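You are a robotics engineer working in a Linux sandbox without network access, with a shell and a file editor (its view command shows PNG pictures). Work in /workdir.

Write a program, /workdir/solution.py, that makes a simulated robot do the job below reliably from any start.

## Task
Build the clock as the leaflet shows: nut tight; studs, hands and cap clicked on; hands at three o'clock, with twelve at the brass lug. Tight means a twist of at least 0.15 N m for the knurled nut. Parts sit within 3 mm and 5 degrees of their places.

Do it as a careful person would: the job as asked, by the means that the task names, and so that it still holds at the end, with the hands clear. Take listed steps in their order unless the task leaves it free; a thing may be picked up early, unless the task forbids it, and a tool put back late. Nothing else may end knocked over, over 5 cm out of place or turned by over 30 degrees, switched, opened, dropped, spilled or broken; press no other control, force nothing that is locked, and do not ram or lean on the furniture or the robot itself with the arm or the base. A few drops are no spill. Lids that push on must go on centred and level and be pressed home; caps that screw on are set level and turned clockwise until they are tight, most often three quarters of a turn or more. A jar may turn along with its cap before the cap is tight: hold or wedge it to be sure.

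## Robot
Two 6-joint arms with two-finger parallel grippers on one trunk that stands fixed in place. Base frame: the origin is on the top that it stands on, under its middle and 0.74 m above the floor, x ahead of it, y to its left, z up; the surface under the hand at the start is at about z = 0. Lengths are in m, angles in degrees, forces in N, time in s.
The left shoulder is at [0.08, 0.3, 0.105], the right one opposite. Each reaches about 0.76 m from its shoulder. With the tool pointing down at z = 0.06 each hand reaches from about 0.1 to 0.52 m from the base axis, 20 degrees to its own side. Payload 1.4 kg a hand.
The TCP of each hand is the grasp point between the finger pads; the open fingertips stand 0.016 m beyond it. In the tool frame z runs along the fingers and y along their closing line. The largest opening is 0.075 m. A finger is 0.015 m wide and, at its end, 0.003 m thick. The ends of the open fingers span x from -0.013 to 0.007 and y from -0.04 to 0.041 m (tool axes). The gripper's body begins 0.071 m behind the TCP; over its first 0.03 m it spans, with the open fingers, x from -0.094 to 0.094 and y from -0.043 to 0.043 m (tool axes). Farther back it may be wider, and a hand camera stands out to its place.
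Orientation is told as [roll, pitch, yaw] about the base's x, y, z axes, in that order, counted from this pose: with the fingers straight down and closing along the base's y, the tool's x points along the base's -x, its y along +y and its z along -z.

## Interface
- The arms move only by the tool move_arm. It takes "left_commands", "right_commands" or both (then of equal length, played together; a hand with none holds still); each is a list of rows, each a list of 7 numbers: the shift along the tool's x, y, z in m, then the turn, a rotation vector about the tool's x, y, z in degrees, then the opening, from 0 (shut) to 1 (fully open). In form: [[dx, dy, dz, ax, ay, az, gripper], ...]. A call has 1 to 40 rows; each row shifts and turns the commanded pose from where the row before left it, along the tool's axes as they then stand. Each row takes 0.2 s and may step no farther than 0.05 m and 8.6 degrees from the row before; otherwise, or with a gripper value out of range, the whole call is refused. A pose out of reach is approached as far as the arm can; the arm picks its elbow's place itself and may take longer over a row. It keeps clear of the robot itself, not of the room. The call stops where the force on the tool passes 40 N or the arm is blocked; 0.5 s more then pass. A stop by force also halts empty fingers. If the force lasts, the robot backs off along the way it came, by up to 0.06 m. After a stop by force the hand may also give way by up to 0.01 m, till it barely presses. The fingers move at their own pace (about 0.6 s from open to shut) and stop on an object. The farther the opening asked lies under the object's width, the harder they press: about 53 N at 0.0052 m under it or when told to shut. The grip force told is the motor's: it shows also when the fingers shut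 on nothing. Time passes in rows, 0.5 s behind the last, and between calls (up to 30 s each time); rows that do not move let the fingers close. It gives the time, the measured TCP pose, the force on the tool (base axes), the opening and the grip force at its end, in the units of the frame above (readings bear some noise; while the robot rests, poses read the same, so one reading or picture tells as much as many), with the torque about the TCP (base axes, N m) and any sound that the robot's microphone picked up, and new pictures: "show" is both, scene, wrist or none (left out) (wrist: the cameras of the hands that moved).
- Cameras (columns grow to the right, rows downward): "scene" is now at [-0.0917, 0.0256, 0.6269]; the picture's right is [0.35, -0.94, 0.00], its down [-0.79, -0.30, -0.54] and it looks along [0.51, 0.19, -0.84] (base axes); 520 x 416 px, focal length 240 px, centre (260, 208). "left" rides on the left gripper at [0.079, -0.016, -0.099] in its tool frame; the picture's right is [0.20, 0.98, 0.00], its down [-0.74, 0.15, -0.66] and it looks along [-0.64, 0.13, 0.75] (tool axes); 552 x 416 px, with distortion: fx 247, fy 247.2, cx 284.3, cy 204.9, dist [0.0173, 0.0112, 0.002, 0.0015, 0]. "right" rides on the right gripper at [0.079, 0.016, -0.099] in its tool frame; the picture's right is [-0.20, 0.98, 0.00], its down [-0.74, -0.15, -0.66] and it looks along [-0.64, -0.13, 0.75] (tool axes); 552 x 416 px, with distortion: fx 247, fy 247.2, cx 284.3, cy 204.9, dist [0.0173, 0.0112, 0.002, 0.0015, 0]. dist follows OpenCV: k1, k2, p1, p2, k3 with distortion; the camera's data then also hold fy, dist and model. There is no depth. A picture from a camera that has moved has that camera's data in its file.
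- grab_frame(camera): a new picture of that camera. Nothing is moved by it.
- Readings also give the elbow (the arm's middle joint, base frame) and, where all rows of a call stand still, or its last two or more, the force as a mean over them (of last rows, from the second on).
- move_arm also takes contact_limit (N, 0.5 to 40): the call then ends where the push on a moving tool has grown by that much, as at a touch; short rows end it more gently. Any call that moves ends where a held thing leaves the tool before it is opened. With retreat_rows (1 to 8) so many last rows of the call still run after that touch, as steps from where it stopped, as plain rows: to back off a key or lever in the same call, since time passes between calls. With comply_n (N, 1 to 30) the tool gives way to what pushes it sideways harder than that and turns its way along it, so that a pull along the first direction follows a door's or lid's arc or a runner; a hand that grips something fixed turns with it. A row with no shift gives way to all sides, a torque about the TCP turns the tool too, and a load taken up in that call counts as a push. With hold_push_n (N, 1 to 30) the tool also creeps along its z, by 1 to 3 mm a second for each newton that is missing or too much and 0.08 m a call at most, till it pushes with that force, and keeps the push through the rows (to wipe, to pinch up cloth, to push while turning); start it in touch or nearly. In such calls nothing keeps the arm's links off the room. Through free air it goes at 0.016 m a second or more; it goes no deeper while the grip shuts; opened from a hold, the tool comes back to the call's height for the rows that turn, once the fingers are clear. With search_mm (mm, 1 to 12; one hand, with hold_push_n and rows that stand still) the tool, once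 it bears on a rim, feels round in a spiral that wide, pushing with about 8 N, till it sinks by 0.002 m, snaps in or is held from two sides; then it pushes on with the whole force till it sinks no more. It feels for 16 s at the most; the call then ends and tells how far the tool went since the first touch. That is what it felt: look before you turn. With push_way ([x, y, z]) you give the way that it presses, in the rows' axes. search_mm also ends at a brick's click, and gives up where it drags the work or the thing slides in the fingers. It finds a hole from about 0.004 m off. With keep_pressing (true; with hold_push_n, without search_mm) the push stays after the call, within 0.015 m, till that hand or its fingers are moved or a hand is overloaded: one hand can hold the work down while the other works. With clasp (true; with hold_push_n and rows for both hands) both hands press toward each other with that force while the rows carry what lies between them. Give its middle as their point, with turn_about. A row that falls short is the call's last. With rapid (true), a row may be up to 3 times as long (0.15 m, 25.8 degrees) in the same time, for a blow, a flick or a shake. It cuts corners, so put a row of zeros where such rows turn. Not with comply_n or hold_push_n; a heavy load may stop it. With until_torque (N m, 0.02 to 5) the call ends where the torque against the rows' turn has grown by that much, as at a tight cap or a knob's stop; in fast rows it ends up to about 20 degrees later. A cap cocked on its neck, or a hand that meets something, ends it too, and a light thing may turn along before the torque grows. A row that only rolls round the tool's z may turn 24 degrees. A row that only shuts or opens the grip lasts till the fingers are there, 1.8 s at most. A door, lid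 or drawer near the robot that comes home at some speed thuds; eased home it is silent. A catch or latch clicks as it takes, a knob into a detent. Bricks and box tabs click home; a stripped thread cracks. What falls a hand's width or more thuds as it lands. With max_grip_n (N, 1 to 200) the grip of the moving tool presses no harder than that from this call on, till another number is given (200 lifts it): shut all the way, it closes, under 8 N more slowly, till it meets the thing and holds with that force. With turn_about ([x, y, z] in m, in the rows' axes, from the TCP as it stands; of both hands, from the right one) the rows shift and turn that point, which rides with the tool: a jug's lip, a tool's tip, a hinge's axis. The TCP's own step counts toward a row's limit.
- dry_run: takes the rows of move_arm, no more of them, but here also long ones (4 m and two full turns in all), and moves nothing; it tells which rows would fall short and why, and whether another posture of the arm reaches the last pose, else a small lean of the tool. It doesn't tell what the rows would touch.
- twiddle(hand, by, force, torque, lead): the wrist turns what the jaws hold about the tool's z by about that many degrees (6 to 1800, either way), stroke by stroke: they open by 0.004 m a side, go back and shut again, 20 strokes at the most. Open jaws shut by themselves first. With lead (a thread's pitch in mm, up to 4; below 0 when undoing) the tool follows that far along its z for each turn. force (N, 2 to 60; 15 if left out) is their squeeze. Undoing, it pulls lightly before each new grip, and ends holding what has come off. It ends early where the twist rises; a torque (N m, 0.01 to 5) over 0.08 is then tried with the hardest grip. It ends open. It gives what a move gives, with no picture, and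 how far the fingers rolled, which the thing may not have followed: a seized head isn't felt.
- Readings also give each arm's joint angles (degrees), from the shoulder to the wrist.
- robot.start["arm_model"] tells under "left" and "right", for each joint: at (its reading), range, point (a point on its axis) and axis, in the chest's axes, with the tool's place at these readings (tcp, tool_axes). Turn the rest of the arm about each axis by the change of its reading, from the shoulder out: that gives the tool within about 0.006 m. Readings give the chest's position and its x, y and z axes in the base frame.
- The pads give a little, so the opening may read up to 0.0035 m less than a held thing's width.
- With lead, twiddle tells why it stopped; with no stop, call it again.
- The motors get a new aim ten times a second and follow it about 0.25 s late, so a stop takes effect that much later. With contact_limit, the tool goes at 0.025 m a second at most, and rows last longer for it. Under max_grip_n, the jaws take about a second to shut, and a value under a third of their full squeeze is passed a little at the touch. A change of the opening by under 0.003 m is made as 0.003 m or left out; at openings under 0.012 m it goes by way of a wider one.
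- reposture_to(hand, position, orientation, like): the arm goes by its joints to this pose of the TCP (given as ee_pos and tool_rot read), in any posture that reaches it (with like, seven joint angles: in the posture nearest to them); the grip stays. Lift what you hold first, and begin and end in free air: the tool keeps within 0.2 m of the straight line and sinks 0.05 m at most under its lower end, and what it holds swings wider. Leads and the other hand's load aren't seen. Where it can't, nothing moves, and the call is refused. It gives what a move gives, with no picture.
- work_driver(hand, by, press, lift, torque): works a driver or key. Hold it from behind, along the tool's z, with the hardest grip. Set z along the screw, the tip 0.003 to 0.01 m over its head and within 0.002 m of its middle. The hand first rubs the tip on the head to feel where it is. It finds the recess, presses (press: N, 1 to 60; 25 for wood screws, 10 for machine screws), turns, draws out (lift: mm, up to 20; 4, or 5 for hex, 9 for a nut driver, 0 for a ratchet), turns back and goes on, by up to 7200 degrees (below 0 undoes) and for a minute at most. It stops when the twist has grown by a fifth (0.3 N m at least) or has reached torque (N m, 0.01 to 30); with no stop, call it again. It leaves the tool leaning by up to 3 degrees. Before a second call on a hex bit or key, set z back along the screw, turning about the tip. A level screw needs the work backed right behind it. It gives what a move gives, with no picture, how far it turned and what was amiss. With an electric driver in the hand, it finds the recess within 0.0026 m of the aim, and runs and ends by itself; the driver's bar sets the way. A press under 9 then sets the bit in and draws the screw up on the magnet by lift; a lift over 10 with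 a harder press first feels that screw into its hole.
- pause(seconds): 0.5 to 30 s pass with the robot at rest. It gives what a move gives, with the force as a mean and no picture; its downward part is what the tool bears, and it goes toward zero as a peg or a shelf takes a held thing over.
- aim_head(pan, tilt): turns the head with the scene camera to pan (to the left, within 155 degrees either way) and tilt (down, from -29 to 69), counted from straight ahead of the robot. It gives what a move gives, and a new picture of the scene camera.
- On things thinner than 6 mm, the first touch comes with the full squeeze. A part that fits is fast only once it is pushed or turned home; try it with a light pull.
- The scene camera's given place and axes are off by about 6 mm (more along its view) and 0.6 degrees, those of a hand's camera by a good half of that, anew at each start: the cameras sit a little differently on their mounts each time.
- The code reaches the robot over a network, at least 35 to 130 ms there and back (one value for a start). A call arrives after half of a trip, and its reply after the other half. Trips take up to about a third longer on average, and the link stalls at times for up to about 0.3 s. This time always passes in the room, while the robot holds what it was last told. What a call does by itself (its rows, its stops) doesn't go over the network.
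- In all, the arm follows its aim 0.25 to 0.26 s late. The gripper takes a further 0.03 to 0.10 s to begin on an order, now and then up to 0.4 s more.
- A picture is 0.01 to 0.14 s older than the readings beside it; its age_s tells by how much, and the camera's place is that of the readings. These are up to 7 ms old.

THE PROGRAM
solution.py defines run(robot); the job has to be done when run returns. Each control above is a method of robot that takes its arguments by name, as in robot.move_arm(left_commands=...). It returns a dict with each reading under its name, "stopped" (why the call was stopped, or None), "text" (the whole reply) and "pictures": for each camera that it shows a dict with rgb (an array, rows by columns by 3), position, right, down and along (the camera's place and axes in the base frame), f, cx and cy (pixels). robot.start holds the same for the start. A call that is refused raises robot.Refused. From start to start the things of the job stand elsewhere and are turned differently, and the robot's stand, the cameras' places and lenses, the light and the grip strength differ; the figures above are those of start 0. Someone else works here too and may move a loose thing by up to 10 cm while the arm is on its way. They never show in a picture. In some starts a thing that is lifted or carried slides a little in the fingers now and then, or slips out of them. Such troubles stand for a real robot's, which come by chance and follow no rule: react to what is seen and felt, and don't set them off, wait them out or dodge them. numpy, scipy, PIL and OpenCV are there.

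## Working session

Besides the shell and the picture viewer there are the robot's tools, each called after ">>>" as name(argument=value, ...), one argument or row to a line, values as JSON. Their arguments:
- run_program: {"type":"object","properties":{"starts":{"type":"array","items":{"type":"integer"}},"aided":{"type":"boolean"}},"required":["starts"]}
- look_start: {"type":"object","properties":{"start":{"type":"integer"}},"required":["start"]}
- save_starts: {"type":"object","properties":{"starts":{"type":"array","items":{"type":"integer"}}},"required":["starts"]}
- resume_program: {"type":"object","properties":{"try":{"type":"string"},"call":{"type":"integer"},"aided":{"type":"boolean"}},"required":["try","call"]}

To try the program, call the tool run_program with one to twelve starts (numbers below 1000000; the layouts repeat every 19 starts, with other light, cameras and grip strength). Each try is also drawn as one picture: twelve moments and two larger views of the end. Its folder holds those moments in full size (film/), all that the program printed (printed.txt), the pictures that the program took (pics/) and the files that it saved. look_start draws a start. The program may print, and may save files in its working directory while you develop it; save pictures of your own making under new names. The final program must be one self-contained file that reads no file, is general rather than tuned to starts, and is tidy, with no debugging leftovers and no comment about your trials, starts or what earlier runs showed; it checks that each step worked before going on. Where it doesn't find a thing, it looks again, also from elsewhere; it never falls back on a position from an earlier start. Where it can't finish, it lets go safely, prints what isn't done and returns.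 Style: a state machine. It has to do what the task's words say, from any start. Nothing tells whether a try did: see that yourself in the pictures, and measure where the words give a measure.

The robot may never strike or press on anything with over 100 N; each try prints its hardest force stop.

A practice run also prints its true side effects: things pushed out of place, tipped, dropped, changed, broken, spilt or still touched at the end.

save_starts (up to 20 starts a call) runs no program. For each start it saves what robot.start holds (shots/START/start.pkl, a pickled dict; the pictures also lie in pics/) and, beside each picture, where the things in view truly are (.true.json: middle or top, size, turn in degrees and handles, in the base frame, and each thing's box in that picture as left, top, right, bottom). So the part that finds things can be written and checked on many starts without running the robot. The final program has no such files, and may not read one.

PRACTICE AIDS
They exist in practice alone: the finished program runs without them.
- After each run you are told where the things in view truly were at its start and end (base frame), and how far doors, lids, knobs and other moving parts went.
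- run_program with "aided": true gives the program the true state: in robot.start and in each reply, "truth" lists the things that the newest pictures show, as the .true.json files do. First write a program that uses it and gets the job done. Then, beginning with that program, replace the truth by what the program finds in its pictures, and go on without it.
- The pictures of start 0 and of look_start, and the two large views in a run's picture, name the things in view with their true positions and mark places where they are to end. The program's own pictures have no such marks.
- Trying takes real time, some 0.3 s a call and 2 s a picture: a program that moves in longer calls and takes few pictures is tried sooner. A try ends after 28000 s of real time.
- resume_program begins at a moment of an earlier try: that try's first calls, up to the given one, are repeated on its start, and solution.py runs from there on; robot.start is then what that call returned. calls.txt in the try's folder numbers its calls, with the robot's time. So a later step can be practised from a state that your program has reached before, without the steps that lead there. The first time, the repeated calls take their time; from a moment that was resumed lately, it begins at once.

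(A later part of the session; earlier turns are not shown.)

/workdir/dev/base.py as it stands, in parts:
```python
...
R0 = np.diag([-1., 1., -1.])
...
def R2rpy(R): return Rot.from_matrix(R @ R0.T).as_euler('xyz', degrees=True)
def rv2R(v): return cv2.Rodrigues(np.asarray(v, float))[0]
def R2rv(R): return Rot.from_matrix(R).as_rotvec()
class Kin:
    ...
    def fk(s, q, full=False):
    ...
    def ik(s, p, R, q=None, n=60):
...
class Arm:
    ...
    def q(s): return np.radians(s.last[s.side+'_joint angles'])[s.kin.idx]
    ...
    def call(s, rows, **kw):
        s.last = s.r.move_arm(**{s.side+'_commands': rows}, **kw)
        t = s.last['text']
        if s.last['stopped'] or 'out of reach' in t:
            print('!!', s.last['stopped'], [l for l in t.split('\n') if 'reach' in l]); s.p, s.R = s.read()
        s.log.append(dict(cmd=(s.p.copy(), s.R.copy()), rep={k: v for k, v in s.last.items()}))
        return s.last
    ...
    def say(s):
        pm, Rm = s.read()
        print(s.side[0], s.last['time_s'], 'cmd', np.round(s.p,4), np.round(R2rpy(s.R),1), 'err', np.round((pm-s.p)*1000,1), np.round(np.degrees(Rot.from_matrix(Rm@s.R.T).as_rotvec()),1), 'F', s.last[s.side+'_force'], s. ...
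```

View /workdir/pics/a.png

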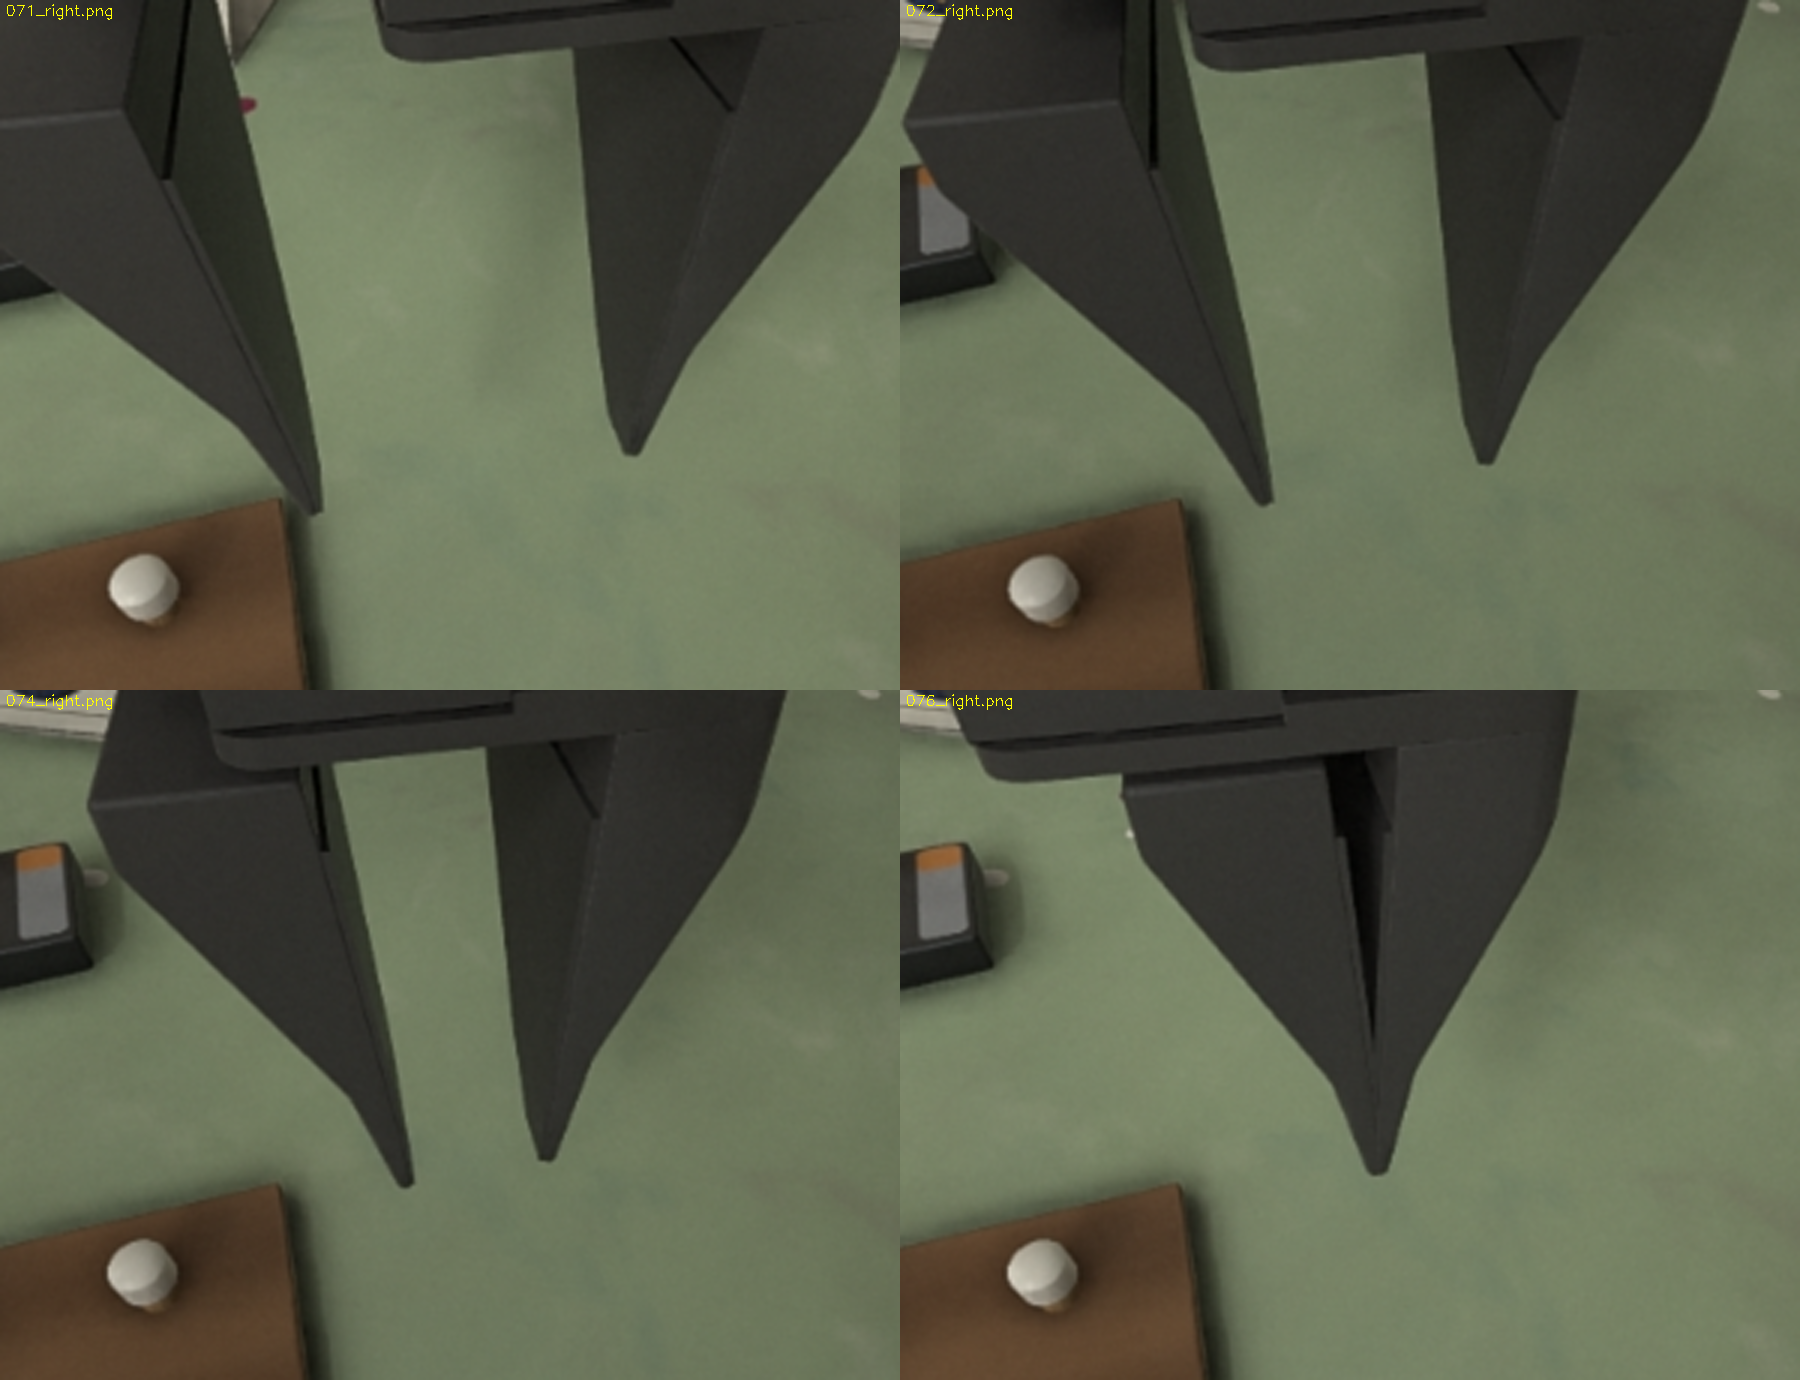

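```bash
cd /workdir && cat >> dev/base.py <<'EOF'
def pose_R(yaw, tilt=0., roll=0.):
    "tilt>0: fingers lean away from the camera (outward)"
    return rv2R([0,0,np.radians(yaw)]) @ rv2R([0,-np.radians(tilt),0]) @ rv2R([np.radians(roll),0,0]) @ R0
def jgo(s, p, R, g=None, still=1, **kw):
    g = s.g if g is None else g
    q0, _ = s.kin.ik(s.p, s.R, s.q())
    az = np.arctan2(p[1]-s.kin.pt[0][1], p[0]-s.kin.pt[0][0]) * s.kin.ax[0][2]
    best = None
    for q6 in (0, -1.3, 1.3):
        q1, m = s.kin.ik(np.array(p), R, [az, .4, 1.4, 1.1, 1.57, q6])
        if best is None or m > best[1]: best = q1, m
    q1, m = best
    if m < 1.5: print('SKIP', p, R2rpy(R), np.degrees(q1).round()); return None
    for n in range(1, 60):
        P = [s.kin.fk(q0 + (q1-q0)*t) for t in np.linspace(0,1,n+1)]
        if all(np.linalg.norm(a[0]-b[0]) < .04 and np.degrees(np.linalg.norm(R2rv(a[1].T@b[1]))) < 8 for a,b in zip(P,P[1:])): break
    rows = [[*map(float, a[1].T@(b[0]-a[0])), *map(float,np.degrees(R2rv(a[1].T@b[1]))), g] for a,b in zip(P,P[1:])] + [[0,0,0,0,0,0,g]]*still
    s.p, s.R, s.g = np.array(p, float), R, g
    while rows:
        s.call(rows[:40], **kw); rows = rows[40:]
    s.say(); return s.last
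Arm.jgo = jgo
EOF
cat dev/base.py > solution.py; cat >> solution.py <<'EOF'
def run(robot):
    T = {t['name']: t for t in robot.start['truth']}
    L = Arm(robot, 'left'); Rr = Arm(robot, 'right')
    def tag(a, t):
        if a.last: a.log[-1]['tag'] = t
    def go(a, t, p, R, g=None, **kw):
        if a.jgo(np.array(p), R, g, show='wrist', **kw): tag(a, t)
    c = np.array(T['clock case']['centre']) - [0.02,0,0]; c[2]=0
    f = np.array(T['poured clock face']['centre']); f[2]=0
    b = np.array(T['peg board']['centre']); b[2]=0
    m = np.array(T['clock movement']['centre']); m[2]=0
    up = lambda z: np.array([0,0,z])
    dirv = lambda y: np.array([np.cos(np.radians(y)), np.sin(np.radians(y)), 0])
    for g in (1.0, 0.5, 0.0): go(L, 'finger', [0.45,0.3,0.13], pose_R(0,10), g, still=4)
    L.g=1.0
    go(L,'face', f+up(0.13), pose_R(0))
    go(L,'face', f+up(0.09)-0.02*dirv(60), pose_R(60))
    go(L,'face', f+up(0.07)-0.02*dirv(-60), pose_R(-60))
    L.jgo(f+up(0.11), pose_R(-30))
    go(L,'case', c+up(0.13), pose_R(-30))
    go(L,'case', c+up(0.07)-0.02*dirv(-30), pose_R(-30))
    go(L,'case', c+up(0.07)-0.02*dirv(15), pose_R(15))
    go(L,'case', c+up(0.07)-0.02*dirv(65), pose_R(65))
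    go(L,'case', c+up(0.07)-0.02*dirv(-30), pose_R(-30))
    go(L,'case', c+up(0.07)-0.02*dirv(-75), pose_R(-75))
    go(L,'case', c+up(0.07)-0.02*dirv(-120), pose_R(-120))
    go(L,'case', c+up(0.07)-0.02*dirv(-30), pose_R(-30))
    go(L,'case', c+up(0.09)-0.05*dirv(-30), pose_R(-30,20))
    go(L,'case', c+up(0.075), pose_R(-30,-15))
    go(L,'case', c+up(0.075), pose_R(-30,0,20))
    go(L,'case', c+up(0.075), pose_R(-30,0,-20))
    L.jgo([0.36,0.3,0.13], pose_R(0))
    for g in (1.0, 0.5, 0.0): go(Rr, 'finger', [0.40,-0.3,0.12], pose_R(0,0), g, still=4)
    Rr.g=1.0
    az = np.degrees(np.arctan2(b[1]+.3, b[0]-.06))
    go(Rr,'board', b+up(0.13)-0.02*dirv(az), pose_R(az))
    go(Rr,'board', b+up(0.08)-0.04*dirv(az), pose_R(az))
    go(Rr,'board', b+up(0.08)-0.04*dirv(az-80), pose_R(az-80))
    go(Rr,'board', b+up(0.08)-0.04*dirv(az), pose_R(az))
    go(Rr,'board', b+up(0.08)-0.04*dirv(az+80), pose_R(az+80))
    go(Rr,'board', b+up(0.08)-0.07*dirv(az), pose_R(az,20))
    go(Rr,'board', b+up(0.055)-0.05*dirv(az), pose_R(az,0))
    Rr.jgo(b+up(0.1), pose_R(az))
    az = np.degrees(np.arctan2(m[1]+.3, m[0]-.06))
    go(Rr,'movement', m+up(0.11), pose_R(az,25))
    go(Rr,'movement', m+up(0.085)-0.02*dirv(az), pose_R(az,20))
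    go(Rr,'movement', m+up(0.085)-0.02*dirv(az+70), pose_R(az+70,10))
    az = np.degrees(np.arctan2(c[1]+.3, c[0]-.06))
    go(Rr,'case', c+up(0.11)-0.08*dirv(az), pose_R(az,25))
    go(Rr,'case', c+up(0.08)-0.08*dirv(az), pose_R(az,20))
    Rr.jgo([0.35,-0.25,0.12], pose_R(0))
    pickle.dump(dict(L=L.log,R=Rr.log,start=robot.start),open('log.pkl','wb'))
EOF
```

```text
(no output)
```

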